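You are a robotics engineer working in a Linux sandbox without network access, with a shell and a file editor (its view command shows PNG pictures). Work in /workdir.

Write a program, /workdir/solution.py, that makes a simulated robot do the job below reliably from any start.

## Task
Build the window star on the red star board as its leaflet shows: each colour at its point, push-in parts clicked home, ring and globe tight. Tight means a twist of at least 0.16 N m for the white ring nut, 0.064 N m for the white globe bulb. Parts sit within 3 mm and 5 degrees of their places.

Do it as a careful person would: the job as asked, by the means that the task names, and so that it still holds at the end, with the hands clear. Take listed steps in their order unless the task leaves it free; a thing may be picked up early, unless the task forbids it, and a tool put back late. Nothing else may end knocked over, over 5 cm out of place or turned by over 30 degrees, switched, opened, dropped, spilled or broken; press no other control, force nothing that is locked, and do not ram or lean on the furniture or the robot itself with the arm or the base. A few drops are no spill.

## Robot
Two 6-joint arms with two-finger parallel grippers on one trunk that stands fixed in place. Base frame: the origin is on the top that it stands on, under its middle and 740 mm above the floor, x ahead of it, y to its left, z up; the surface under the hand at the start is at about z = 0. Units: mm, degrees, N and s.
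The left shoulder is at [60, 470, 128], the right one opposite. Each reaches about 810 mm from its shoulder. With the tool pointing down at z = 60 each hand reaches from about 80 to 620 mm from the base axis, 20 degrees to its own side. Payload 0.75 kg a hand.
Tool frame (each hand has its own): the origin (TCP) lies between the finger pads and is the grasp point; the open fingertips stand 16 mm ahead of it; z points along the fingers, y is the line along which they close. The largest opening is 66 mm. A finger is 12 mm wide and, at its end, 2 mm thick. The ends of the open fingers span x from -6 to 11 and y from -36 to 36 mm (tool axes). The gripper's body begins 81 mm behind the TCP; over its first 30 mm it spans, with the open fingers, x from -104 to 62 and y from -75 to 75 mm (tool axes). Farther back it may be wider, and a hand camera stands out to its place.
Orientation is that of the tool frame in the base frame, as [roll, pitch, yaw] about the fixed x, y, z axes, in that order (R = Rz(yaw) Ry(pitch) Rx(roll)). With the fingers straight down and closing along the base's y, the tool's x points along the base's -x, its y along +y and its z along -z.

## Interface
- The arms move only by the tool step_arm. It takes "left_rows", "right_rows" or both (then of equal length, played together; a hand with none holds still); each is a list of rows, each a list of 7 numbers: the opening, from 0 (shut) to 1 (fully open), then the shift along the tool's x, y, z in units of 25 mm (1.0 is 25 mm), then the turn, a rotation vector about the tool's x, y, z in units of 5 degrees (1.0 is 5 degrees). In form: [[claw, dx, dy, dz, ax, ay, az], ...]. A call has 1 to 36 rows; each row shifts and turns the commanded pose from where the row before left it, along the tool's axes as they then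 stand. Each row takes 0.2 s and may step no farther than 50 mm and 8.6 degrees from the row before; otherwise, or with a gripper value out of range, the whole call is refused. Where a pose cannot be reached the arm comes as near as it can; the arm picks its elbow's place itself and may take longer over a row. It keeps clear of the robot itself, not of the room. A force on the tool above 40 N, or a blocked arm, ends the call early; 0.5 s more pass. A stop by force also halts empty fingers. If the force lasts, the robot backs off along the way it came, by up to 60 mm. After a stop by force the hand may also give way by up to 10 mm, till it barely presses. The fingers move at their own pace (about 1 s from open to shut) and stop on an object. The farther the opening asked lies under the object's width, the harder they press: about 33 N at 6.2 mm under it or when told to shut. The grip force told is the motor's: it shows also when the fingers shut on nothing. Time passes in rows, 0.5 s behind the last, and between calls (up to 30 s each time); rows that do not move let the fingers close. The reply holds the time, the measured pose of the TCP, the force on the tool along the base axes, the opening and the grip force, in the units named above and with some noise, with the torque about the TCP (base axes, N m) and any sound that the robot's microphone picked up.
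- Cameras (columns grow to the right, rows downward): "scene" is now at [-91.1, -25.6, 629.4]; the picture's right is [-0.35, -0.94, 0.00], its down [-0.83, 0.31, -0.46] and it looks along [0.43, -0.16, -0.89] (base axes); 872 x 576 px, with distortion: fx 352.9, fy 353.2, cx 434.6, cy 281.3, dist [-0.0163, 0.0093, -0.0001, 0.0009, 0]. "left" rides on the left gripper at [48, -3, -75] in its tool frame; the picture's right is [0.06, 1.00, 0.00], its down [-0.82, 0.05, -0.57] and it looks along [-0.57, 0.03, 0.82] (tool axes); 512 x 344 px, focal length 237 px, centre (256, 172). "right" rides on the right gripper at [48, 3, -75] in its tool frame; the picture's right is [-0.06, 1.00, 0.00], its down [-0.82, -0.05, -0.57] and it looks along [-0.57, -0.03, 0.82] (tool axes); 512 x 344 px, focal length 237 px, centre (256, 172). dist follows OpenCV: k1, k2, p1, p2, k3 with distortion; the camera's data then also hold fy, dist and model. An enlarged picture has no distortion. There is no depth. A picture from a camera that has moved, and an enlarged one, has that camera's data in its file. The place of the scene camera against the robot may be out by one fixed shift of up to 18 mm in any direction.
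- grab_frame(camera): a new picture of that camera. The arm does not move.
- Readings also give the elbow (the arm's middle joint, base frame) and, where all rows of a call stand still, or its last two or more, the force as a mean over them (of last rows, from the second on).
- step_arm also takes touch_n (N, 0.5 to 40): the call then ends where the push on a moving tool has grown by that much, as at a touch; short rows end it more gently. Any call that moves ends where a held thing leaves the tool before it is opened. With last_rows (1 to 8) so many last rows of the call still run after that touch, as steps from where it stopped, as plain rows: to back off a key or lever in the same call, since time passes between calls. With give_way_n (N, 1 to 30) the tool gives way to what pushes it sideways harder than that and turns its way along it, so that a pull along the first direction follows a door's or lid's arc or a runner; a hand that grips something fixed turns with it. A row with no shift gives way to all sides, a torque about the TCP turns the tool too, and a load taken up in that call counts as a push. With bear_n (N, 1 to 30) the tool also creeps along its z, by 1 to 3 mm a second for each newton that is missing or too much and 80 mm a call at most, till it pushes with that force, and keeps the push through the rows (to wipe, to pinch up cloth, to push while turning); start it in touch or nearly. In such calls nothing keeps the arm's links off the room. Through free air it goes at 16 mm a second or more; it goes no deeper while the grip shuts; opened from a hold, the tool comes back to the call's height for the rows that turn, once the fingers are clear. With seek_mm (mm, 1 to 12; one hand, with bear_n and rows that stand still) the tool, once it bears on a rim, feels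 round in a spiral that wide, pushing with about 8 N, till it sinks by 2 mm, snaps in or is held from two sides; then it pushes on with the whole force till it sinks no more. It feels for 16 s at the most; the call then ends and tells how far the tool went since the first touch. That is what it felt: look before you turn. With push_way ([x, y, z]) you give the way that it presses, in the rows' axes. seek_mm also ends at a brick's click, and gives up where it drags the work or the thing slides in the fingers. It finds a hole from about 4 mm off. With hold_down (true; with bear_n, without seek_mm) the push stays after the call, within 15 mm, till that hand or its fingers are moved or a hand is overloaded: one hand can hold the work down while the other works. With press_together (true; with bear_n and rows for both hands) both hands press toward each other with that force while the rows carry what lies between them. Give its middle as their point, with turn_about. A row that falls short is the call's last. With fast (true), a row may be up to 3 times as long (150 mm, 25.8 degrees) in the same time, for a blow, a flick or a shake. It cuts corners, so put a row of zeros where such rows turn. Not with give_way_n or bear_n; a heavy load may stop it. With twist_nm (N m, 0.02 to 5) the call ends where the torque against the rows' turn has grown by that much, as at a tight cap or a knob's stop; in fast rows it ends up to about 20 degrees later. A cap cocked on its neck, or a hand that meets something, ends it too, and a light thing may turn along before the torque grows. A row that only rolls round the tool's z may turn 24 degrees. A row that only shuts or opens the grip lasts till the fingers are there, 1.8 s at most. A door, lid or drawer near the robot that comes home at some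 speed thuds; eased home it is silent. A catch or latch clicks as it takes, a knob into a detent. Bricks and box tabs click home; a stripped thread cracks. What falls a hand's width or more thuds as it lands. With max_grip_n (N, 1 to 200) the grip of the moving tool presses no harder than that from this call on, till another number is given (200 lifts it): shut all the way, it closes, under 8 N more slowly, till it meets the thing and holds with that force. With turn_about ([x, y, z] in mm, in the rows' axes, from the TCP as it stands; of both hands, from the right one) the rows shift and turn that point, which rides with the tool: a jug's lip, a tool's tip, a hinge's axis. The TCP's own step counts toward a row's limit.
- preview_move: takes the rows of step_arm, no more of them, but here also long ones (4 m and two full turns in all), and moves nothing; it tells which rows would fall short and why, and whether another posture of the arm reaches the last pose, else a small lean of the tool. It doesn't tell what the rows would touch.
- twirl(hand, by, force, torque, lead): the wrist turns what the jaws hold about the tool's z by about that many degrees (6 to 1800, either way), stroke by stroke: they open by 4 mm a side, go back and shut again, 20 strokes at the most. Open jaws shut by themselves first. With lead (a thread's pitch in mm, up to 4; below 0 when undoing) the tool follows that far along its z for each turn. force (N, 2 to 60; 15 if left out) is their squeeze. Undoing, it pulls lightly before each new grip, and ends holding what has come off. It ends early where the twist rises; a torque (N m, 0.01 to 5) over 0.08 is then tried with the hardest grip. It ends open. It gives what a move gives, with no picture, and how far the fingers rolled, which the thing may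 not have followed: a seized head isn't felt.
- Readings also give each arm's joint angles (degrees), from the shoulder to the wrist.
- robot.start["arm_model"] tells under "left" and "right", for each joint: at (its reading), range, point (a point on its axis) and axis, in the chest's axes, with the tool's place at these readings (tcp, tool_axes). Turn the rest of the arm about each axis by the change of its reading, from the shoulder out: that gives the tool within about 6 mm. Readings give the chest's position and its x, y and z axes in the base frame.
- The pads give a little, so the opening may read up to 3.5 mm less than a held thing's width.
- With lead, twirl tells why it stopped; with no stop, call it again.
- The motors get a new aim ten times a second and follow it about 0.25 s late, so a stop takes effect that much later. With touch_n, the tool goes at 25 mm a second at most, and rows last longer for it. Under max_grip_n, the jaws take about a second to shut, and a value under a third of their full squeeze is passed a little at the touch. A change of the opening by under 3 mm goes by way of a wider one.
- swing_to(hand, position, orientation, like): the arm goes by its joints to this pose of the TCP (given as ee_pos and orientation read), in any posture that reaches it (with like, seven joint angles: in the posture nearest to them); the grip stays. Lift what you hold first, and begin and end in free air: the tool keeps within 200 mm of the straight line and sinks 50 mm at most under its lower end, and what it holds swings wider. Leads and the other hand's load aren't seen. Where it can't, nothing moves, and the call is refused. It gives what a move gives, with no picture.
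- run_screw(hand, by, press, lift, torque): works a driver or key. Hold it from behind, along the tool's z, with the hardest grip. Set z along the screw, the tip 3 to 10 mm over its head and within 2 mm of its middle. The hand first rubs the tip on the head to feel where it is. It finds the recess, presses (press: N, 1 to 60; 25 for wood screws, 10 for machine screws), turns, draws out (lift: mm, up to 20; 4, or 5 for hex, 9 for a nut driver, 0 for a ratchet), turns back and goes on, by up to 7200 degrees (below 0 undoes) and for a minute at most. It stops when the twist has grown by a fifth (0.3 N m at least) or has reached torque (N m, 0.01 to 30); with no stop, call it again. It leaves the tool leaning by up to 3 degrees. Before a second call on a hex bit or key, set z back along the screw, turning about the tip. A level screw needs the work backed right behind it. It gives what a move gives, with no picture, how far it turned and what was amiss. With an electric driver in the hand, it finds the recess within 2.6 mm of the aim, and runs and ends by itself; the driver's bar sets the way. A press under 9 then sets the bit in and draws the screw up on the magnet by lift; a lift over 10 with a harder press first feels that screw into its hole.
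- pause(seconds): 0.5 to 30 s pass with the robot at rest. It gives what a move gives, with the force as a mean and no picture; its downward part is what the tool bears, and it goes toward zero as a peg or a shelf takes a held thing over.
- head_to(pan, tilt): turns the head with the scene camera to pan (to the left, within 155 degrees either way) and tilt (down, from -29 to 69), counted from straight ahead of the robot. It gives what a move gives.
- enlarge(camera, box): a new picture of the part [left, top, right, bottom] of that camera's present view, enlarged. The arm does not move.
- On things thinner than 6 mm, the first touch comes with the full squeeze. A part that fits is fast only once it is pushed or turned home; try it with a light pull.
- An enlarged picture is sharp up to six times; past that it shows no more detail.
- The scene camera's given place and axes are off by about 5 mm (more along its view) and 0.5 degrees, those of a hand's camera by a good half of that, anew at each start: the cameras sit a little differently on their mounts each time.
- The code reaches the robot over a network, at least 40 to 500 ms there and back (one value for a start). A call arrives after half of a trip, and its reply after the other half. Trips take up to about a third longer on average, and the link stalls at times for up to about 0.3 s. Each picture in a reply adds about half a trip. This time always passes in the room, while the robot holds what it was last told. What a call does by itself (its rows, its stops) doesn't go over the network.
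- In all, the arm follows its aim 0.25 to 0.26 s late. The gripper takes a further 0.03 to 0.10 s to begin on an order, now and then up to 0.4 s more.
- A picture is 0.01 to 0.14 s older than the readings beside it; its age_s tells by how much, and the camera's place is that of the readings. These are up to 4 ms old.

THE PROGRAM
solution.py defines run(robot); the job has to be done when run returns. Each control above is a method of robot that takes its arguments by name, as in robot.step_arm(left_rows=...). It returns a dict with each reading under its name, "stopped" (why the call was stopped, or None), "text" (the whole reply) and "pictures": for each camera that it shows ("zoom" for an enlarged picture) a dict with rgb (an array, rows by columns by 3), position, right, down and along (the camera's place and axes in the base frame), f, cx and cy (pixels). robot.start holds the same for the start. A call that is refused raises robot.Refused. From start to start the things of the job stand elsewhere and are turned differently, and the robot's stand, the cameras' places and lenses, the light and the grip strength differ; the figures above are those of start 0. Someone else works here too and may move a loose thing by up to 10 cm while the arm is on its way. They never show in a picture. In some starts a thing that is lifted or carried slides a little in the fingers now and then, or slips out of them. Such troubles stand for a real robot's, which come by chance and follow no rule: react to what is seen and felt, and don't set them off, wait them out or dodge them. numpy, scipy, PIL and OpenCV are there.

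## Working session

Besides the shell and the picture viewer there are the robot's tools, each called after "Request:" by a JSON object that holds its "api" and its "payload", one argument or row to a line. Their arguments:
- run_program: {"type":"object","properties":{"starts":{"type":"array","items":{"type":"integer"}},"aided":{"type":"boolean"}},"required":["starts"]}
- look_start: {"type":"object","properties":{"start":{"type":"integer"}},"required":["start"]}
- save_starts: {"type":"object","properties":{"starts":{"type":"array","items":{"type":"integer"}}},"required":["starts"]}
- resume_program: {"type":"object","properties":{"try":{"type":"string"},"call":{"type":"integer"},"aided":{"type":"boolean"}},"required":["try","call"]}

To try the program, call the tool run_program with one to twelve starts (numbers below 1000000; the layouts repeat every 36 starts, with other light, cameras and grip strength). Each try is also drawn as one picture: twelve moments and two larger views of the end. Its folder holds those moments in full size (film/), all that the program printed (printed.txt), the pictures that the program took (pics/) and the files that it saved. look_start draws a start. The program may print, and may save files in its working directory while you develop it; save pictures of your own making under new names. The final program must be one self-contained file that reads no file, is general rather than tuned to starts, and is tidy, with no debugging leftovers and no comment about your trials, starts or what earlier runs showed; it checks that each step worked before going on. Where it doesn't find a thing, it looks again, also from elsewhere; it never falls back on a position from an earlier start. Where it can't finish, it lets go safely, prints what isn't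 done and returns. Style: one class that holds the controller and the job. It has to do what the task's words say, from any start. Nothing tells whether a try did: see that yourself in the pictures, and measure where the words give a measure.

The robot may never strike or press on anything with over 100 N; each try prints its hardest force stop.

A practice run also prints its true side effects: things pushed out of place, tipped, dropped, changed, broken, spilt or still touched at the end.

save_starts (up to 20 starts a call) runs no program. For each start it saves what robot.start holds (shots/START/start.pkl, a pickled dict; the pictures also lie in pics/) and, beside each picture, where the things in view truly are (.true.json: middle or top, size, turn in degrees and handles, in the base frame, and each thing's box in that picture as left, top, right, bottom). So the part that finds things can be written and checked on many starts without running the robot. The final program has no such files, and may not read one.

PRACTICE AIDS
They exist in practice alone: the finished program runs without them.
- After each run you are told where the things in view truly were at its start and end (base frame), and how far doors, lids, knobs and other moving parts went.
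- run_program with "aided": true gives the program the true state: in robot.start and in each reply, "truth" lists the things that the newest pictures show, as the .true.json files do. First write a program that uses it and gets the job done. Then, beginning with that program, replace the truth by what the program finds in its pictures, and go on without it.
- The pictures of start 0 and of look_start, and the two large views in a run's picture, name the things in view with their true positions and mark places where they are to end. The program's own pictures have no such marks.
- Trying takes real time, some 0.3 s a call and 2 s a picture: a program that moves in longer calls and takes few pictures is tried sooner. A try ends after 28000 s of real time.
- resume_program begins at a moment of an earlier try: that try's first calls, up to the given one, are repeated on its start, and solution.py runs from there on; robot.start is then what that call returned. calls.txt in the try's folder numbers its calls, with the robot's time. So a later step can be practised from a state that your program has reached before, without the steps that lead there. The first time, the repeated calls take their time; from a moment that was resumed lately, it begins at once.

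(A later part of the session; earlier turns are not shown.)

View /workdir/tmp/a.png

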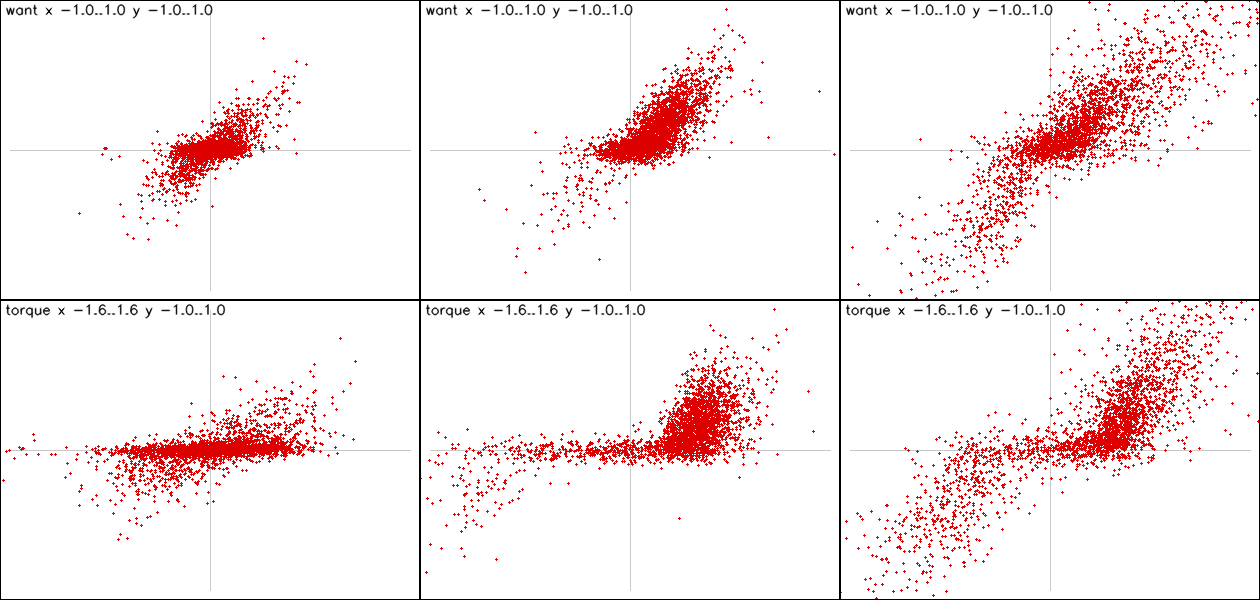

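```bash
cd /workdir && cat mk.sh && wc -l src/*.py exp/devtail.py && cat src/a_head.py
```

```text
#!/bin/bash
cd /workdir; cat src/*.py exp/devtail.py > star.py; if [ -n "$1" ]; then cat star.py "$@" > solution.py; fi
   229 src/a_head.py
   114 src/b_shapes.py
   170 src/c_kit.py
   218 src/d_fit.py
   265 src/f_plan.py
   245 src/fb_find.py
   341 src/g_control.py
   388 src/h_job.py
    53 exp/devtail.py
  2023 total
"""Builds the window star on the red star board.

The head camera finds the board and the parts. Each arm is then calibrated against the board with
its hand camera. Every part is looked at before it is gripped, measured in the fingers, set on its
place and looked at again. Lengths are in mm, angles in degrees, poses are 4 x 4 matrices.
"""
import itertools
import math
import re
from collections import Counter

import cv2
import numpy as np
from scipy.ndimage import gaussian_filter1d

cv2.setNumThreads(1)

X, Y, Z = np.eye(3)

# ---------------------------------------------------------------- poses


def unit(vector):
    vector = np.asarray(vector, float)
    return vector / (np.linalg.norm(vector, axis=-1, keepdims=True) + 1e-12)


def turn(vector):
    """The rotation matrix of a rotation vector."""
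    return cv2.Rodrigues(np.radians(np.asarray(vector, float)))[0]


def turn_of(rotation):
    """The rotation vector of a rotation matrix."""
    return np.degrees(cv2.Rodrigues(np.ascontiguousarray(rotation[:3, :3]))[0].ravel())


def pose_of(position=(0, 0, 0), rotation=np.eye(3)):
    pose = np.eye(4)
    pose[:3, :3], pose[:3, 3] = rotation, position
    return pose


def inverse(pose):
    return pose_of(-pose[:3, :3].T @ pose[:3, 3], pose[:3, :3].T)


def carry(pose, points):
    return np.asarray(points, float) @ pose[:3, :3].T + pose[:3, 3]


def shifted(pose, shift):
    return pose_of(pose[:3, 3] + shift, pose[:3, :3])


def moved(pose, step):
    """The pose shifted by step[:3] and turned about its own origin by step[3:], in outer axes."""
    return pose_of(pose[:3, 3] + step[:3], turn(step[3:]) @ pose[:3, :3])


def step_between(start, end):
    return np.r_[end[:3, 3] - start[:3, 3], turn_of(end[:3, :3] @ start[:3, :3].T)]


def angle_between(first, second):
    return math.degrees(math.acos(np.clip(unit(first) @ unit(second), -1, 1)))


def lean(first, second):
    """The smallest rotation that takes one direction to another."""
    axis = np.cross(first, second)
    if np.linalg.norm(axis) < 1e-9:
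        axis = np.cross(first, X if abs(first[0]) < 0.9 else Y)
    return turn(unit(axis) * angle_between(first, second))


def axis_pose(centre, axis):
    """A pose with its z along this axis and its y level."""
    return pose_of(centre, turn(Z * bearing(axis)) @ turn(Y * angle_between(Z, axis)))


def heading(degrees):
    return np.array([math.cos(math.radians(degrees)), math.sin(math.radians(degrees)), 0.0])


def bearing(vector):
    return math.degrees(math.atan2(vector[1], vector[0]))


def wrapped(degrees, period=360):
    return (degrees + period / 2) % period - period / 2


# ---------------------------------------------------------------- arms

SIDE = {"right": 1, "left": -1}
DOWN = np.diag([-1.0, 1.0, -1.0])
FULL_OPENING = 66.0
CAMERA_MOUNT = np.array([47.6, 2.8, -75.5])
# The fingers touch at their tips first. Gripped there at this tilt, a part's axis points at the camera.
PINCH = np.array([3.7, 0.0, 13.0])
CAMERA_TILT = -26.0
# A joint rests short of its aim by its slack, give or take its friction.
USUAL_SLACK = np.array([0.0, -0.7, 0.2, 0.2, -0.4, 0.0])
FRICTION = np.array([0.17, 0.7, 0.38, 0.0, 0.0, 0.1])
# The twist, in N m, that the last joint reads when it turns freely.
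WRIST_DRAG = 0.15
# N m for each degree that a joint stands off its aim.
STIFFNESS = np.array([0.75, 3.0, 3.0, 0.18, 0.65, 0.18])
# Six joint offsets, three sags, the shift of the arm's base, the shift and the turn of its camera.
ERROR_DOUBT = np.array([1, 0.4, 0.4, 2, 2, 3, 0.5, 0.5, 0.5, 12, 12, 3, 3, 3, 3, 0.3, 0.3, 0.3])


def arm_geometry(start, hand):
    """Link lengths and joint ranges, taken from the robot's own model."""
    model = start["arm_model"][hand]
    points = np.array(model["point"]) + np.round(start["chest position"])
    shoulder, elbow, wrist = points[1], points[3], points[5]
    outward = heading(SIDE[hand] * model["at"][0])
    upper = elbow - shoulder
    return {
        "side": SIDE[hand],
        "shoulder": shoulder,
        "upper": np.linalg.norm(upper),
        "crook": math.degrees(math.atan2(upper @ outward, upper[2])) - model["at"][1],
        "fore": np.linalg.norm(wrist - elbow),
        "hand": np.linalg.norm(np.array(model["tcp"]) - model["point"][5]),
        "range": np.delete(np.array(model["range"]), 2, axis=0),
    }


def forward(arm, joints):
    """The tool's pose at these joint angles."""
    waist = turn(Z * arm["side"] * joints[0])
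    elbow = arm["shoulder"] + waist @ turn(Y * (joints[1] + arm["crook"])) @ Z * arm["upper"]
    fore = waist @ turn(Y * (joints[1] + joints[2]))
    tool = fore @ turn(Z * arm["side"] * joints[3]) @ turn(Y * joints[4]) @ turn(Z * arm["side"] * joints[5])
    return pose_of(elbow + fore[:, 2] * arm["fore"] + tool[:, 2] * arm["hand"], tool)


def backward(arm, tool):
    """The joint angles, elbow up, for a pose of the tool; None beyond the arm's length."""
    wrist = tool[:3, 3] - tool[:3, 2] * arm["hand"] - arm["shoulder"]
    out, upper, fore = math.hypot(wrist[0], wrist[1]), arm["upper"], arm["fore"]
    cosine = (out ** 2 + wrist[2] ** 2 - upper ** 2 - fore ** 2) / (2 * upper * fore)
    if abs(cosine) >= 1:
        return None
    bend = math.acos(cosine)
    rise = math.atan2(out, wrist[2]) - math.atan2(fore * math.sin(bend), upper + fore * cosine)
    waist = bearing(wrist)
    rest = (turn(Z * waist) @ turn(Y * math.degrees(rise + bend))).T @ tool[:3, :3]
    return np.array([
        arm["side"] * waist,
        math.degrees(rise) - arm["crook"],
        math.degrees(bend) + arm["crook"],
        arm["side"] * bearing(rest[:, 2]),
        math.degrees(math.acos(np.clip(rest[2, 2], -1, 1))),
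        arm["side"] * math.degrees(math.atan2(rest[2, 1], -rest[2, 0])),
    ])


def new_arm(start, hand):
    """An arm with its calibration (`errors`), its last reading and the pose that it was last told (`aim`)."""
    arm, read = arm_geometry(start, hand), read_pose(start, hand)
    camera = picture_pose(start["pictures"][hand])
    mount = pose_of(CAMERA_MOUNT * [1, SIDE[hand], 1], read[:3, :3].T @ camera[:3, :3])
    arm.update(read=read, mount=mount, camera_shift=(camera - read @ mount)[:3, 3], errors=np.zeros(len(ERROR_DOUBT)),
               picture=start["pictures"][hand], sightings=[], drags=[], slack=USUAL_SLACK.copy(), lead=np.zeros(6),
               opening=FULL_OPENING, part=None, hold=None, held=None)
    arm["aim"] = forward(arm, backward(arm, read) + USUAL_SLACK)
    return arm


def read_pose(reading, hand):
    roll, pitch, yaw = reading[f"{hand}_orientation"]
    return pose_of(reading[f"{hand}_ee_pos"], turn(Z * yaw) @ turn(Y * pitch) @ turn(X * roll))


def joint_errors(joints, errors):
    """What the joints truly stand beyond their readings: fixed offsets and sag under the arm's weight."""
    upper, fore, hand = np.sin(np.radians([joints[1], joints[1] + joints[2], joints[1] + joints[2] + joints[4]]))
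    return errors[:6] + [0, errors[6] * upper, errors[7] * (fore - 1), 0, errors[8] * hand, 0]


def tool_at(arm, joints, errors=None):
    """Where the tool truly is when the joints read so."""
    errors = arm["errors"] if errors is None else errors
    return shifted(forward(arm, joints + joint_errors(joints, errors)), errors[9:12])


def joints_for(arm, tool):
    """What the joints read when the tool truly is there; None out of reach."""
    joints = backward(arm, shifted(tool, -arm["errors"][9:12]))
    if joints is None:
        return None
    return joints - joint_errors(joints - arm["errors"][:6], arm["errors"])


def give(arm, joints):
    """How far each joint is aimed ahead for one newton of push straight down."""
    height = forward(arm, joints)[2, 3]
    drops = np.array([height - forward(arm, joints + step)[2, 3] for step in 0.1 * np.eye(6)])
    return np.degrees(drops * 10) / 1000 / STIFFNESS


def true_mount(arm, errors=None):
    return moved(arm["mount"], (arm["errors"] if errors is None else errors)[12:])


def calibrate(arm, board):
    """Fits the arm's errors to all that its camera has seen of the board and of its own fingers."""
    def miss(sighting, errors):
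        seen = true_mount(arm, errors) @ sighting["seen"]
        if sighting["joints"] is None:
            return step_between(np.eye(4), seen)
        return step_between(board, tool_at(arm, sighting["joints"], errors) @ seen)

    errors = arm["errors"]
    stiffness, pull = np.diag(ERROR_DOUBT ** -2), -errors * ERROR_DOUBT ** -2
    for sighting in arm["sightings"]:
        now = miss(sighting, errors)
        if "jacobian" not in sighting or len(arm["sightings"]) < 12:
            sighting["jacobian"] = np.array([(miss(sighting, errors + step) - now) * 10
                                             for step in 0.1 * np.eye(len(errors))]).T
        weighted = sighting["jacobian"].T @ sighting["weight"]
        stiffness, pull = stiffness + weighted @ sighting["jacobian"], pull - weighted @ now
    arm["errors"] = errors + np.linalg.solve(stiffness, pull)
```

```bash
cd /workdir && cat src/c_kit.py && cat src/f_plan.py
```

```text
# ---------------------------------------------------------------- the kit
# The board's frame has its origin on the table under the centre pin and its x towards the hanger.

MAT_TOP = 11.0
BOARD_TOP = 23.0
STAR_TOP = 40.0
MAT = box_corners(430, -450, -135.5, 161)
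PINS = [heading(72 * k) * 72 for k in range(5)]
BOARD = drawing(border(star_corners(125, 62), BOARD_TOP, "board", 4))
BOARD_AND_MAT = drawing(border(star_corners(125, 62), BOARD_TOP, "board", 4) + border(MAT, MAT_TOP, "mat", 12))
TILTS = (0, 180, *(way * tilt for tilt in (15, 25, 35, 45, 55, 62, 70, 90, 110, 125, 135, 145, 155, 165) for way in (1, -1)))
BULB_COLOURS = ("yellow", "red", "blue", "orange", "purple")


def arc(radius, height, first, last, count):
    return [(radius * math.cos(a), height + radius * math.sin(a)) for a in np.radians(np.linspace(first, last, count))]


def gold_star():
    """Its origin lies in the middle of its underside."""
    edges = border(star_corners(118, 58), 3, "gold", 4) + ring(Z * 16, 15, "any", 24, -1)
    for pin in PINS:
        edges += ring(pin + Z * 3, 9, "any", 12, -1)
    plate = [(*(point * share - Z * 1.5), 2.5) for point, *_ in border(star_corners(115, 56), 3, "gold", 12, 0)
             for share in ([1, 1, 1], [0.6, 0.6, 1])]
    collar = [(*(heading(30 * k) * 15 + Z * 10), 6.5) for k in range(12)]
    return {**drawing(edges), "balls": np.array(plate + collar), "hull": np.array(star_corners(60, 50)),
            "low": 0.0, "high": 16.0, "radius": 118.0}


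SHAPES = {
    "star": gold_star(),
    "sleeve": lathe([(5.2, 0), (11, 0), (11, 14), (8, 14), (8, 38.7), (6.7, 40), (5.2, 40), (4.1, 38.9), (4.1, 26),
                     (0, 26), (0, 13), (4.1, 13), (4.1, 1.1)], [(40, "green")], 20),
    "holder": lathe([(7.9, 0), (18.9, 0), (18.9, 14), (13.9, 14), (13.9, 48.5), (12.5, 50), (7.9, 50), (6.7, 48.8),
                     (6.7, 31), (0, 31), (0, 15), (6.7, 15), (6.7, 1.2)], [(50, "white")], 25),
    "nut": lathe([(14.4, 0), (22, 0), (22, 12), (14.4, 12)], [(12, "white")], 6),
    "globe": lathe([(0, 0), (3.3, 0), (5.9, 3), (5.9, 17), (7.4, 20), *arc(20.1, 40.1, -60, 90, 21)],
                   [(20.5, "any"), (60, "white")], 30, [(5.9, height) for height in (5.8, 8.6, 11.4, 14.2, 16.9)]),
    "cup": lathe([(8.7, 0), (16, 0), (18.4, 3.5), (18.4, 14), (17, 14), (17, 4), (8.7, 1.2)], [(14, "any")], 7),
    "fuse": lathe([(0, 0), (3.2, 0), (3.2, 6), (2.9, 6), (2.9, 26), (3.2, 26), (3.2, 32), (0, 32)], [(32, "glass")], 16),
    **{colour: lathe([(0, 0), (2.4, 0), (3.4, 1), (3.4, 12), (7.3, 12), (7.3, 22), (6.9, 22), (8.5, 26), (9.4, 30),
                      (9.5, 34), (8.8, 39), (7.3, 44), (5.0, 49), (2.2, 54), (0, 54)], [(22.5, "green"), (54, colour)], 27)
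       for colour in BULB_COLOURS},
}


def holding(width, opening, height, pinch=PINCH, blind=(0, 0), tilts=TILTS, roll=0):
    """How a part is held: its width between the fingers, their opening before that, the height on the
    part and the point on the tool where they pinch, and how near to its axis the camera should not look,
    with the cost of doing so."""
    grips = {tilt: [(spin, pose_of(Z * height, turn(Z * spin) @ turn(Y * -tilt) @ DOWN @ turn(Z * roll)) @ pose_of(-np.array(pinch)))
                    for spin in range(0, 360, 12)] for tilt in tilts}
    return {"width": width, "opening": opening, "height": height, "pinch": np.array(pinch, float), "blind": blind, "grips": grips}


HOLDS = {
    "fuse": holding(6.4, 22, 0, tilts=(90, -90, 70, -70, 110, -110)),
    "holder": holding(28, 44, -6.5, blind=(20, 4)),
    "sleeve": holding(16, 32, 1.5, blind=(20, 4)),
    "star": holding(42, 58, 10),
    "nut": holding(44, 60, -1, (1, 0, 13)),
    "cup": holding(37, 52, 1),
    "globe": holding(40, 56, 10, (1, 0, 10), blind=(50, 15)),
    **dict.fromkeys(BULB_COLOURS, holding(14, 34, -10.5, blind=(35, 4))),
}
# Holds that will only do for taking a part out of a tight corner.
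SPARE_HOLDS = {
    "fuse": holding(32, 46, 0, tilts=(90, -90), roll=90),
    "holder": holding(28, 42, 14),
    "sleeve": holding(16, 30, 12),
    "globe": holding(40, 54, 10, (1, 0, 10)),
    **dict.fromkeys(BULB_COLOURS, holding(19, 33, 5)),
}


def mouth(*rings):
    """The top of a sleeve or of the holder, as circles of (radius, depth)."""
    return drawing([edge for radius, depth in rings for edge in ring(-Z * depth, radius, "any", 28)])


def step(kind, poses, entry, force, socket=None, twist=None, thread=0):
    """A place on the board: the part's poses there, how far it slides in, the push that this may take,
    the mouth that it goes into or over with its position, the twist that makes it tight and the length
    of its thread."""
    return {"kind": kind, "poses": poses, "entry": entry, "force": force, "socket": socket, "twist": twist, "thread": thread}


SLEEVE_MOUTHS = [(mouth((6.7, 0), (5.2, 0), (4.1, 1.1)), pin + Z * 63) for pin in PINS]
HOLDER_MOUTH = (mouth((12.5, 0), (7.9, 0), (6.7, 1.2)), Z * 73)
LIGHT, FIRM = 5, 30
PITCH = 2.0
STEPS = [
    step("fuse", [axis_pose((-40, 0, 29.5), Y * way) for way in (1, -1)], 5, FIRM),
    step("holder", [pose_of(Z * 48)], 14, FIRM),
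    *[step("sleeve", [pose_of(pin + Z * 43)], 12, FIRM) for pin in PINS],
    step("star", [pose_of(Z * 37)], 36, LIGHT),
    step("nut", [pose_of(Z * 65)], 14, LIGHT, HOLDER_MOUTH, 0.16, 6),
    *[step("cup", [pose_of(pin + Z * 48)], 22, LIGHT, socket) for pin, socket in zip(PINS, SLEEVE_MOUTHS)],
    *[step(colour, [pose_of(pin + Z * 78)], 12, FIRM, socket)
      for colour, pin, socket in zip(BULB_COLOURS, PINS, SLEEVE_MOUTHS)],
    step("globe", [pose_of(Z * 94)], 9, LIGHT, HOLDER_MOUTH, 0.064, 5),
]
# The places whose parts can be pushed on before the gold star covers them, and at the end.
LAYERS = (STEPS[:7], STEPS[-6:])
NAMES = {"fuse": "glass fuse", "holder": "white lamp holder", "sleeve": "green lamp sleeve", "star": "gold star",
         "nut": "white ring nut", "cup": "silver reflector cup", "globe": "white globe bulb",
         **{colour: f"{colour} bulb" for colour in BULB_COLOURS}}
# Where the head camera looks for parts, and where a part may be put down for a new grip.
TILES = [*((x, y, 20) for y in (-410, -150, 110, 330) for x in (65, -165)), (240, -480, 20), (-350, -170, 20), (-350, 250, 20)]
SPOTS = [*((-195, y, 0) for y in (60, 0, 120, -60, -120, -180)), *((x, y, MAT_TOP) for y in (-210, -290, 290) for x in (30, -50))]
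# The angles from the upright at which a part may be let go there, each with the angle at which it comes to rest.
SETTLES = {"star": {0: 0}, "nut": {0: 0}, "cup": {0: 0, 45: 0, 90: 90}, "fuse": {90: 90}, "holder": {0: 0, 98: 98},
           "sleeve": {0: 0, 96: 96}, "globe": {70: 70, 130: 70}, **{colour: {86: 86} for colour in BULB_COLOURS}}


def ramp(value, zero, one):
    return np.clip((value - zero) / (one - zero), 0, 1)


def colour_map(view, colour):
    """How much each pixel looks like a colour, from 0 to 1."""
    maps = view["maps"]
    if "chroma" not in maps:
        logs = np.log(cv2.GaussianBlur(view["rgb"], (0, 0), 0.8) + 4)
        maps["chroma"] = logs[..., 0] - logs[..., 1], logs[..., 2] - logs[..., 1], np.exp(logs.max(axis=2))
    if colour not in maps:
        red, blue, light = maps["chroma"]
        maps[colour] = {
            "mat": lambda: ramp(blue - red, 0.02, 0.22) * ramp(abs(red + blue + 0.07), 0.3, 0.15) * ramp(light, 35, 80),
            "board": lambda: ramp(red + blue, 0.02, 0.25) * ramp(blue, 0.3, 0.15) * ramp(light, 30, 110),
            "gold": lambda: ramp(blue + 1.3 * red, -0.3, -0.6) * ramp(red, 0.05, 0.15) * ramp(light, 25, 70),
            "green": lambda: ramp(red + 0.5 * blue, -0.17, -0.35) * ramp(red, 0.22, 0.1) * ramp(blue, 0.12, 0.0),
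            "white": lambda: ramp(red - blue, -0.12, 0.05) * ramp(red - blue, 0.75, 0.5) * ramp(light, 50, 75)
            * ramp(red + blue, 0.2, 0.08),
            "yellow": lambda: ramp(blue + 1.3 * red, -0.4, -0.9) * ramp(red, 0.1, 0.18) * ramp(red, 0.58, 0.48),
            "orange": lambda: ramp(red, 0.52, 0.68) * ramp(red, 1.2, 1.0) * ramp(blue, -0.5, -0.9),
            "red": lambda: ramp(red, 0.85, 1.2) * ramp(blue, -1.3, -1.0) * ramp(blue, 0.45, 0.25),
            "blue": lambda: ramp(blue, 0.22, 0.45) * ramp(red, 0.2, 0.0),
            "silver": lambda: glints(view) * ramp(red - blue, -0.25, -0.1) * ramp(red - blue, 0.65, 0.45),
            "glass": lambda: ramp(faded(view, red - blue), 0.04, 0.2) * ramp(light, 45, 70) * ramp(abs(red + blue), 0.5, 0.3)
            * ramp(red - blue, -0.25, -0.15),
            "purple": lambda: ramp(blue, 0.15, 0.4) * ramp(red, 0.05, 0.3),
        }[colour]().astype(np.float32)
    return maps[colour]


def glints(view):
    """Spots of a few mm that are paler than what lies round them, as on polished metal."""
    pale = np.log(cv2.GaussianBlur(view["rgb"], (0, 0), 0.7).min(axis=2) + 12)
    size = round(9 * scale_at(view, middle_of(view)))
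    return ramp(cv2.morphologyEx(pale, cv2.MORPH_TOPHAT, np.ones((max(size, 3),) * 2)), 0.15, 0.55)


def faded(view, warmth):
    """How much greyer each pixel is than the wood round it."""
    size = 2 * round(9 * scale_at(view, middle_of(view))) + 3
    around = cv2.medianBlur(np.clip(warmth * 80 + 100, 0, 255).astype(np.uint8), min(size, 255)) / 80 - 1.25
    return np.maximum(around, 0.75) - warmth


def white_balance(rgb):
    """The channel gains that give the mat its usual colour; None where too little of it shows."""
    red, green, blue = cv2.split(cv2.GaussianBlur(rgb, (0, 0), 1).astype(np.float32) + 4)
    mat = (blue > 1.15 * red) & (green > 1.05 * red) & (blue > green) & (blue < 1.45 * green) & (green > 40)
    if mat.sum() < 3000:
        return None
    return np.array([78, 96, 109]) / np.median(rgb[mat], axis=0)


# ---------------------------------------------------------------- keeping clear

# Boxes (x, y, z ranges) round the gripper's half with y > 0: rail, camera stalk, motor, housing, wrist.
BODY = np.array([((-28, 21), (0, 75), (-97, -68)), ((20, 63), (0, 13), (-98, -73)), ((-47, 12), (0, 22), (-135, -85)),
                 ((-127, -45), (0, 25), (-140, -96)), ((-42, 42), (0, 42), (-225, -130))], float)
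# The bench in the board's frame: bulb rack, globe stand, fuse rest, basket; where the leaflets and the wall begin.
BLOCKS = np.array([((109, 131), (-411, -155), (0, 23.5)), ((22, 52), (-411, -375), (0, 23.5)),
                   ((-104, -90), (164, 171), (0, 21)), ((-104, -90), (191, 198), (0, 21)), ((-150, 200), (445, 800), (0, 150))])
LEAFLET_FOOT, LEAFLET_END, LEAFLET_LEAN, WALL = 172.0, -480.0, 30.0, -562.0
NO_PLAN = {"cost": math.inf}


def balls_of(kind, pose):
    balls = SHAPES[kind]["balls"]
    return np.c_[carry(pose, balls[:, :3]), balls[:, 3]]


def finger_boxes(opening):
    depths = (0, 3, 7, 12, 18, 26, 38, 86)
    return np.array([((max(-1.2 - 0.37 * far, -31), 8.6 + 0.24 * far),
                      (opening / 2 + 0.1 * near, opening / 2 + min(2 + 0.44 * far, 28)), (16 - far, 16 - near))
                     for near, far in zip(depths, depths[1:])])


def box_gaps(boxes, points):
    """The distance from each point to the nearest box; below zero inside one."""
    beyond = np.maximum(boxes[:, None, :, 0] - points, points - boxes[:, None, :, 1])
    return (np.linalg.norm(np.maximum(beyond, 0), axis=2) + np.minimum(beyond.max(axis=2), 0)).min(axis=0)


def box_points(boxes):
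    """The corners of these boxes and of their mirror images."""
    corners = np.concatenate([boxes[:, (0, 1, 2), ends] for ends in itertools.product((0, 1), repeat=3)])
    return np.r_[corners, corners * [1, -1, 1]]


def beyond_star(points):
    """How far points in the board's frame lie outside its outline."""
    angle = np.radians(np.abs(wrapped(np.degrees(np.arctan2(points[..., 1], points[..., 0])), 72)))
    radius = np.hypot(points[..., 0], points[..., 1])
    return np.maximum(0.438 * (radius * np.cos(angle) - 125) + 0.899 * radius * np.sin(angle), radius - 125)


def beyond_mat(points):
    low, high = np.min(MAT, axis=0), np.max(MAT, axis=0)
    return np.maximum(low - points[..., :2], points[..., :2] - high).max(axis=-1)


def floor_gaps(room, points):
    """The distance of points from the table, the mat and the deck (the board, later the gold star)."""
    points = carry(inverse(room["board"]), points)
    height = points[:, 2]
    return np.min([height, np.maximum(beyond_mat(points), height - MAT_TOP),
                   np.maximum(beyond_star(points), height - room["deck"])], axis=0)


def furniture_gaps(room, points):
    """The distance of points from the blocks, the leaflets, the wall and the robot's posts."""
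    local = carry(inverse(room["board"]), points)
    facing = turn(Y * LEAFLET_LEAN) @ -X
    gaps = [box_gaps(BLOCKS, local), local[:, 1] - WALL,
            np.maximum((local - X * LEAFLET_FOOT) @ facing, LEAFLET_END - local[:, 1])]
    for x, y, radius, height in room["posts"]:
        gaps.append(np.maximum(np.hypot(points[:, 0] - x, points[:, 1] - y) - radius, points[:, 2] - height))
    return np.min(gaps, axis=0)


def clearance(room, tool, boxes):
    """The room that these boxes of the gripper have: to the floor, and to everything else."""
    points = carry(tool, box_points(boxes))
    balls = carry(inverse(tool), room["balls"][:, :3])
    balls[:, 1] = np.abs(balls[:, 1])
    near = ((balls > boxes[:, :, 0].min(axis=0) - 30) & (balls < boxes[:, :, 1].max(axis=0) + 30)).all(axis=1)
    to_balls = (box_gaps(boxes, balls[near]) - room["balls"][near, 3]).min(initial=25)
    return floor_gaps(room, points).min(), min(furniture_gaps(room, points).min(), to_balls)


def load_clearance(room, balls):
    """The room that a carried thing has."""
    points, others = balls[:, :3], room["balls"]
    others = others[((others[:, :3] > points.min(axis=0) - 35) & (others[:, :3] < points.max(axis=0) + 35)).all(axis=1)]
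    gaps = (np.linalg.norm(points[:, None] - others[:, :3], axis=2) - others[:, 3]).min(axis=1, initial=30)
    return (np.min([gaps, floor_gaps(room, points), furniture_gaps(room, points)], axis=0) - balls[:, 3]).min()


def strain(arm, joints):
    """How awkward a posture is; infinite where the arm cannot hold it."""
    if joints is None:
        return math.inf
    spare = np.minimum(joints - arm["range"][:, 0], arm["range"][:, 1] - joints).min()
    bend = joints[2] - arm["crook"]
    if spare < 5 or bend < 20 or joints[4] < 14:
        return math.inf
    return (2 * ramp(spare, 15, 5) + 6 * ramp(bend, 60, 20) ** 2 + 3 * ramp(joints[4], 40, 14) ** 2
            + abs(joints[3]) / 60 + abs(joints[5]) / 200)


def hover_over(tool, share=1.0):
    return shifted(tool, share * (25 * Z - 20 * tool[:3, 2]))


def pose_cost(room, arm, tools, opening):
    """How awkward and how tight a row of tool poses is; infinite if one of them will not do."""
    cost = max(strain(arm, joints_for(arm, tool)) for tool in (*tools[:2], tools[-1]))
    gaps = np.full(3, math.inf)
    for tool in tools if cost < math.inf else ():
        gaps = np.minimum(gaps, [min(clearance(room, tool, BODY)), *clearance(room, tool, finger_boxes(opening))])
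        if (gaps < [5, -2.5, 0]).any():
            return math.inf
    body, floor, aside = gaps
    return cost + 10 * ramp(body, 22, 5) ** 2 + 10 * ramp(floor, -0.3, -2.5) + 13 * ramp(aside, 9, 0) ** 2


def raised(arm, joints, height):
    """A posture with the tool lifted to a height, and drawn in as far as that takes."""
    tool = tool_at(arm, joints)
    inward = unit((arm["shoulder"] - tool[:3, 3]) * [1, 1, 0])
    for distance in range(0, 200, 15):
        lifted = joints_for(arm, shifted(tool, Z * max(height - tool[2, 3], 0) + inward * distance))
        if strain(arm, lifted) < math.inf and lifted[2] > min(joints[2], 50) - 1:
            return lifted
    return joints


def route(room, arm, start, goal, opening, load):
    """The postures by which the arm gets clear from one to another; load holds balls in the tool's frame."""
    def gap(joints):
        tool = tool_at(arm, joints)
        gaps = [*clearance(room, tool, BODY), *clearance(room, tool, finger_boxes(opening))]
        if load is not None:
            gaps.append(load_clearance(room, np.c_[carry(tool, load[:, :3]), load[:, 3]]))
        return min(gaps)

    def shortfall(stops):
        worst = 0.0
        for first, second in zip(stops, stops[1:]):
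            count = math.ceil((np.abs(second - first) * [1, 1, 1, 0.5, 0.5, 0.3]).max() / 2.5) + 1
            for joints in np.linspace(first, second, count + 1)[1:]:
                wanted = min(22, *(own - 1 + 1.5 * np.abs(joints - end).max() for end, own in ends))
                worst = max(worst, wanted - gap(joints))
        return worst

    ends, best = [(start, gap(start)), (goal, gap(goal))], None
    for height, tucked in ((0, False), (115, False), (170, False), (230, False), (170, True), (0, True)):
        stops = [start, raised(arm, start, height), raised(arm, goal, height), goal]
        if tucked:
            stops[2:2] = [np.array([max(end[0], 12), -15, 100, 0, 95, end[5]]) for end in (start, goal)]
        lacking = shortfall(stops)
        if best is None or lacking < best[0] - 1:
            best = lacking, stops[1:]
        if lacking <= 0:
            break
    return best[1]


def grip_choices(grips, poses):
    """The tool poses, none too slanted, that hold a part in these poses, as (cost, spin, tool, pose)."""
    choices = []
    for spin, grip in grips:
        for pose in poses:
            tool = pose @ grip
            if tool[2, 2] < -0.45 and abs(tool[2, 1]) < 0.3:
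                choices.append(((angle_between(tool[:3, 2], -Z) / 25) ** 2 + 10 * abs(tool[2, 1]), spin, tool, pose))
    return choices


def best_choice(room, arm, choices, opening, lift):
    """The cheapest of these grips that the arm can take, hover over and lift by `lift`."""
    best = (math.inf, None, None)
    strained = [(cost + strain(arm, joints_for(arm, tool)), cost, tool, pose) for cost, _, tool, pose in choices]
    for bound, cost, tool, pose in sorted(strained, key=lambda choice: choice[0]):
        if bound >= best[0] - 0.1:
            break
        cost += pose_cost(room, arm, [tool, hover_over(tool), hover_over(tool, 0.5), shifted(tool, Z * lift)], opening)
        cost += 3 * sum(np.abs(step_between(tool, failed)).max() < 14 for failed in room["failed"])
        if cost < best[0]:
            best = cost, tool, pose
    return best


def plan_transfer(room, arm, kind, hold, pose, goals, lift):
    """The best way to take a part to one of its goal poses without a change of grip."""
    options, best = [], NO_PLAN
    for tilt, grips in hold["grips"].items():
        takes = grip_choices(grips, [pose])
        sets = grip_choices(grips, goals) if takes else []
        blind = hold["blind"][1] * (abs(tilt - CAMERA_TILT) < hold["blind"][0])
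        for spin in range(0, 72, 12) if kind == "star" else [None]:
            pair = [[choice for choice in choices if spin in (None, choice[1] % 72)] for choices in (takes, sets)]
            if all(pair):
                options.append((blind + sum(min(choice[0] for choice in choices) for choices in pair), blind, *pair))
    for opening, narrow in ((hold["opening"], 0), (hold["opening"] - 7, 4)):
        for bound, blind, takes, sets in sorted(options, key=lambda option: option[0]):
            if bound + narrow >= best["cost"]:
                break
            take_cost, take, _ = best_choice(room, arm, takes, opening, 40)
            if narrow + blind + take_cost < best["cost"]:
                set_cost, put, goal = best_choice(room, arm, sets, opening, lift)
                best = min(best, {"cost": narrow + blind + take_cost + set_cost, "grip": inverse(pose) @ take,
                                  "put": put, "goal": goal, "hold": dict(hold, opening=opening)}, key=cost_of)
    return best


def cost_of(plan):
    return plan["cost"]


def plan_put(room, arm, goals, lift):
    """The best way to set the held part on one of its goal poses, as (cost, tool, pose)."""
    kind = arm["part"]["kind"]
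    grips = [(spin, pose_of(0 * X, turn(Z * spin)) @ inverse(arm["held"])) for spin in range(0, 360, 72 if kind == "star" else 12)]
    return best_choice(room, arm, grip_choices(grips, goals), arm["hold"]["opening"], lift)


def plan_look(room, arm, point, distance):
    """A pose of the tool whose camera looks steeply down on a point; None if there is none."""
    choices = []
    for yaw, tilt in itertools.product(range(0, 360, 30), (-30, -15, 0, 20)):
        rotation = turn(Z * yaw) @ turn(Y * -tilt) @ DOWN
        camera = pose_of(0 * X, rotation) @ arm["mount"]
        tool = pose_of(point - distance * camera[:3, 2] - camera[:3, 3], rotation)
        line = point - np.arange(35, distance, 10)[:, None] * camera[:3, 2]
        hidden = load_clearance(room, np.c_[line, np.full(len(line), 10)]) < 0
        choices.append(((angle_between(camera[:3, 2], -Z) / 35) ** 2 + 4 * hidden, yaw, tool, None))
    return best_choice(room, arm, choices, FULL_OPENING, 0)[1]


def plan_peek(room, arm, hover, points):
    """A pose near hover from which the camera sees these points past the fingers and the held part."""
    view = make_view(arm["picture"], true_mount(arm))
    view["cover"] = finger_cover(view, np.eye(4), arm["hold"]["width"])
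    cover_up(view, SHAPES[arm["part"]["kind"]], arm["held"], 1.5)
    choices = []
    for distance, angle in itertools.product(range(0, 36, 5), range(0, 360, 30)):
        tool = shifted(hover, distance * heading(angle))
        hidden = sample(view["cover"], project(view, carry(inverse(tool), points))) > 0
        choices.append((30 * hidden.mean() + distance / 2.5, angle, tool, None))
    tool = best_choice(room, arm, choices, arm["hold"]["width"], 0)[1]
    return hover if tool is None else tool


def stopovers(room, kind):
    """Where and how a part can be put down for a new grip, as (pose when let go, pose at rest)."""
    def crowding(spot):
        gap = np.linalg.norm(room["balls"][:, :2] - spot[:2], axis=1).min() - SHAPES[kind]["radius"]
        return -min(gap, 55)

    def lying(spot, yaw, tilt):
        rotation = turn(Z * yaw) @ turn(Y * tilt)
        return pose_of(spot - Z * (SHAPES[kind]["hull"] @ rotation[2]).min(), rotation)

    return [(lying(spot, yaw, let_go), lying(spot, yaw, at_rest))
            for spot in sorted(carry(room["board"], SPOTS), key=crowding)[:1 if kind == "star" else 2]
            for let_go, at_rest in SETTLES[kind].items() for yaw in (range(0, 360, 45) if let_go else [0])]


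def seated(kind, pose, seats):
    """The pose in a seat that takes the least turning from this one."""
    seat = max(seats, key=lambda seat: seat[:3, 2] @ pose[:3, 2])
    rotation = lean(pose[:3, 2], seat[:3, 2]) @ pose[:3, :3]
    if kind == "star":
        rotation = turn(Z * wrapped(bearing(seat[:3, 0]) - bearing(rotation[:, 0]), 72)) @ rotation
    return pose_of(seat[:3, 3], rotation)
```

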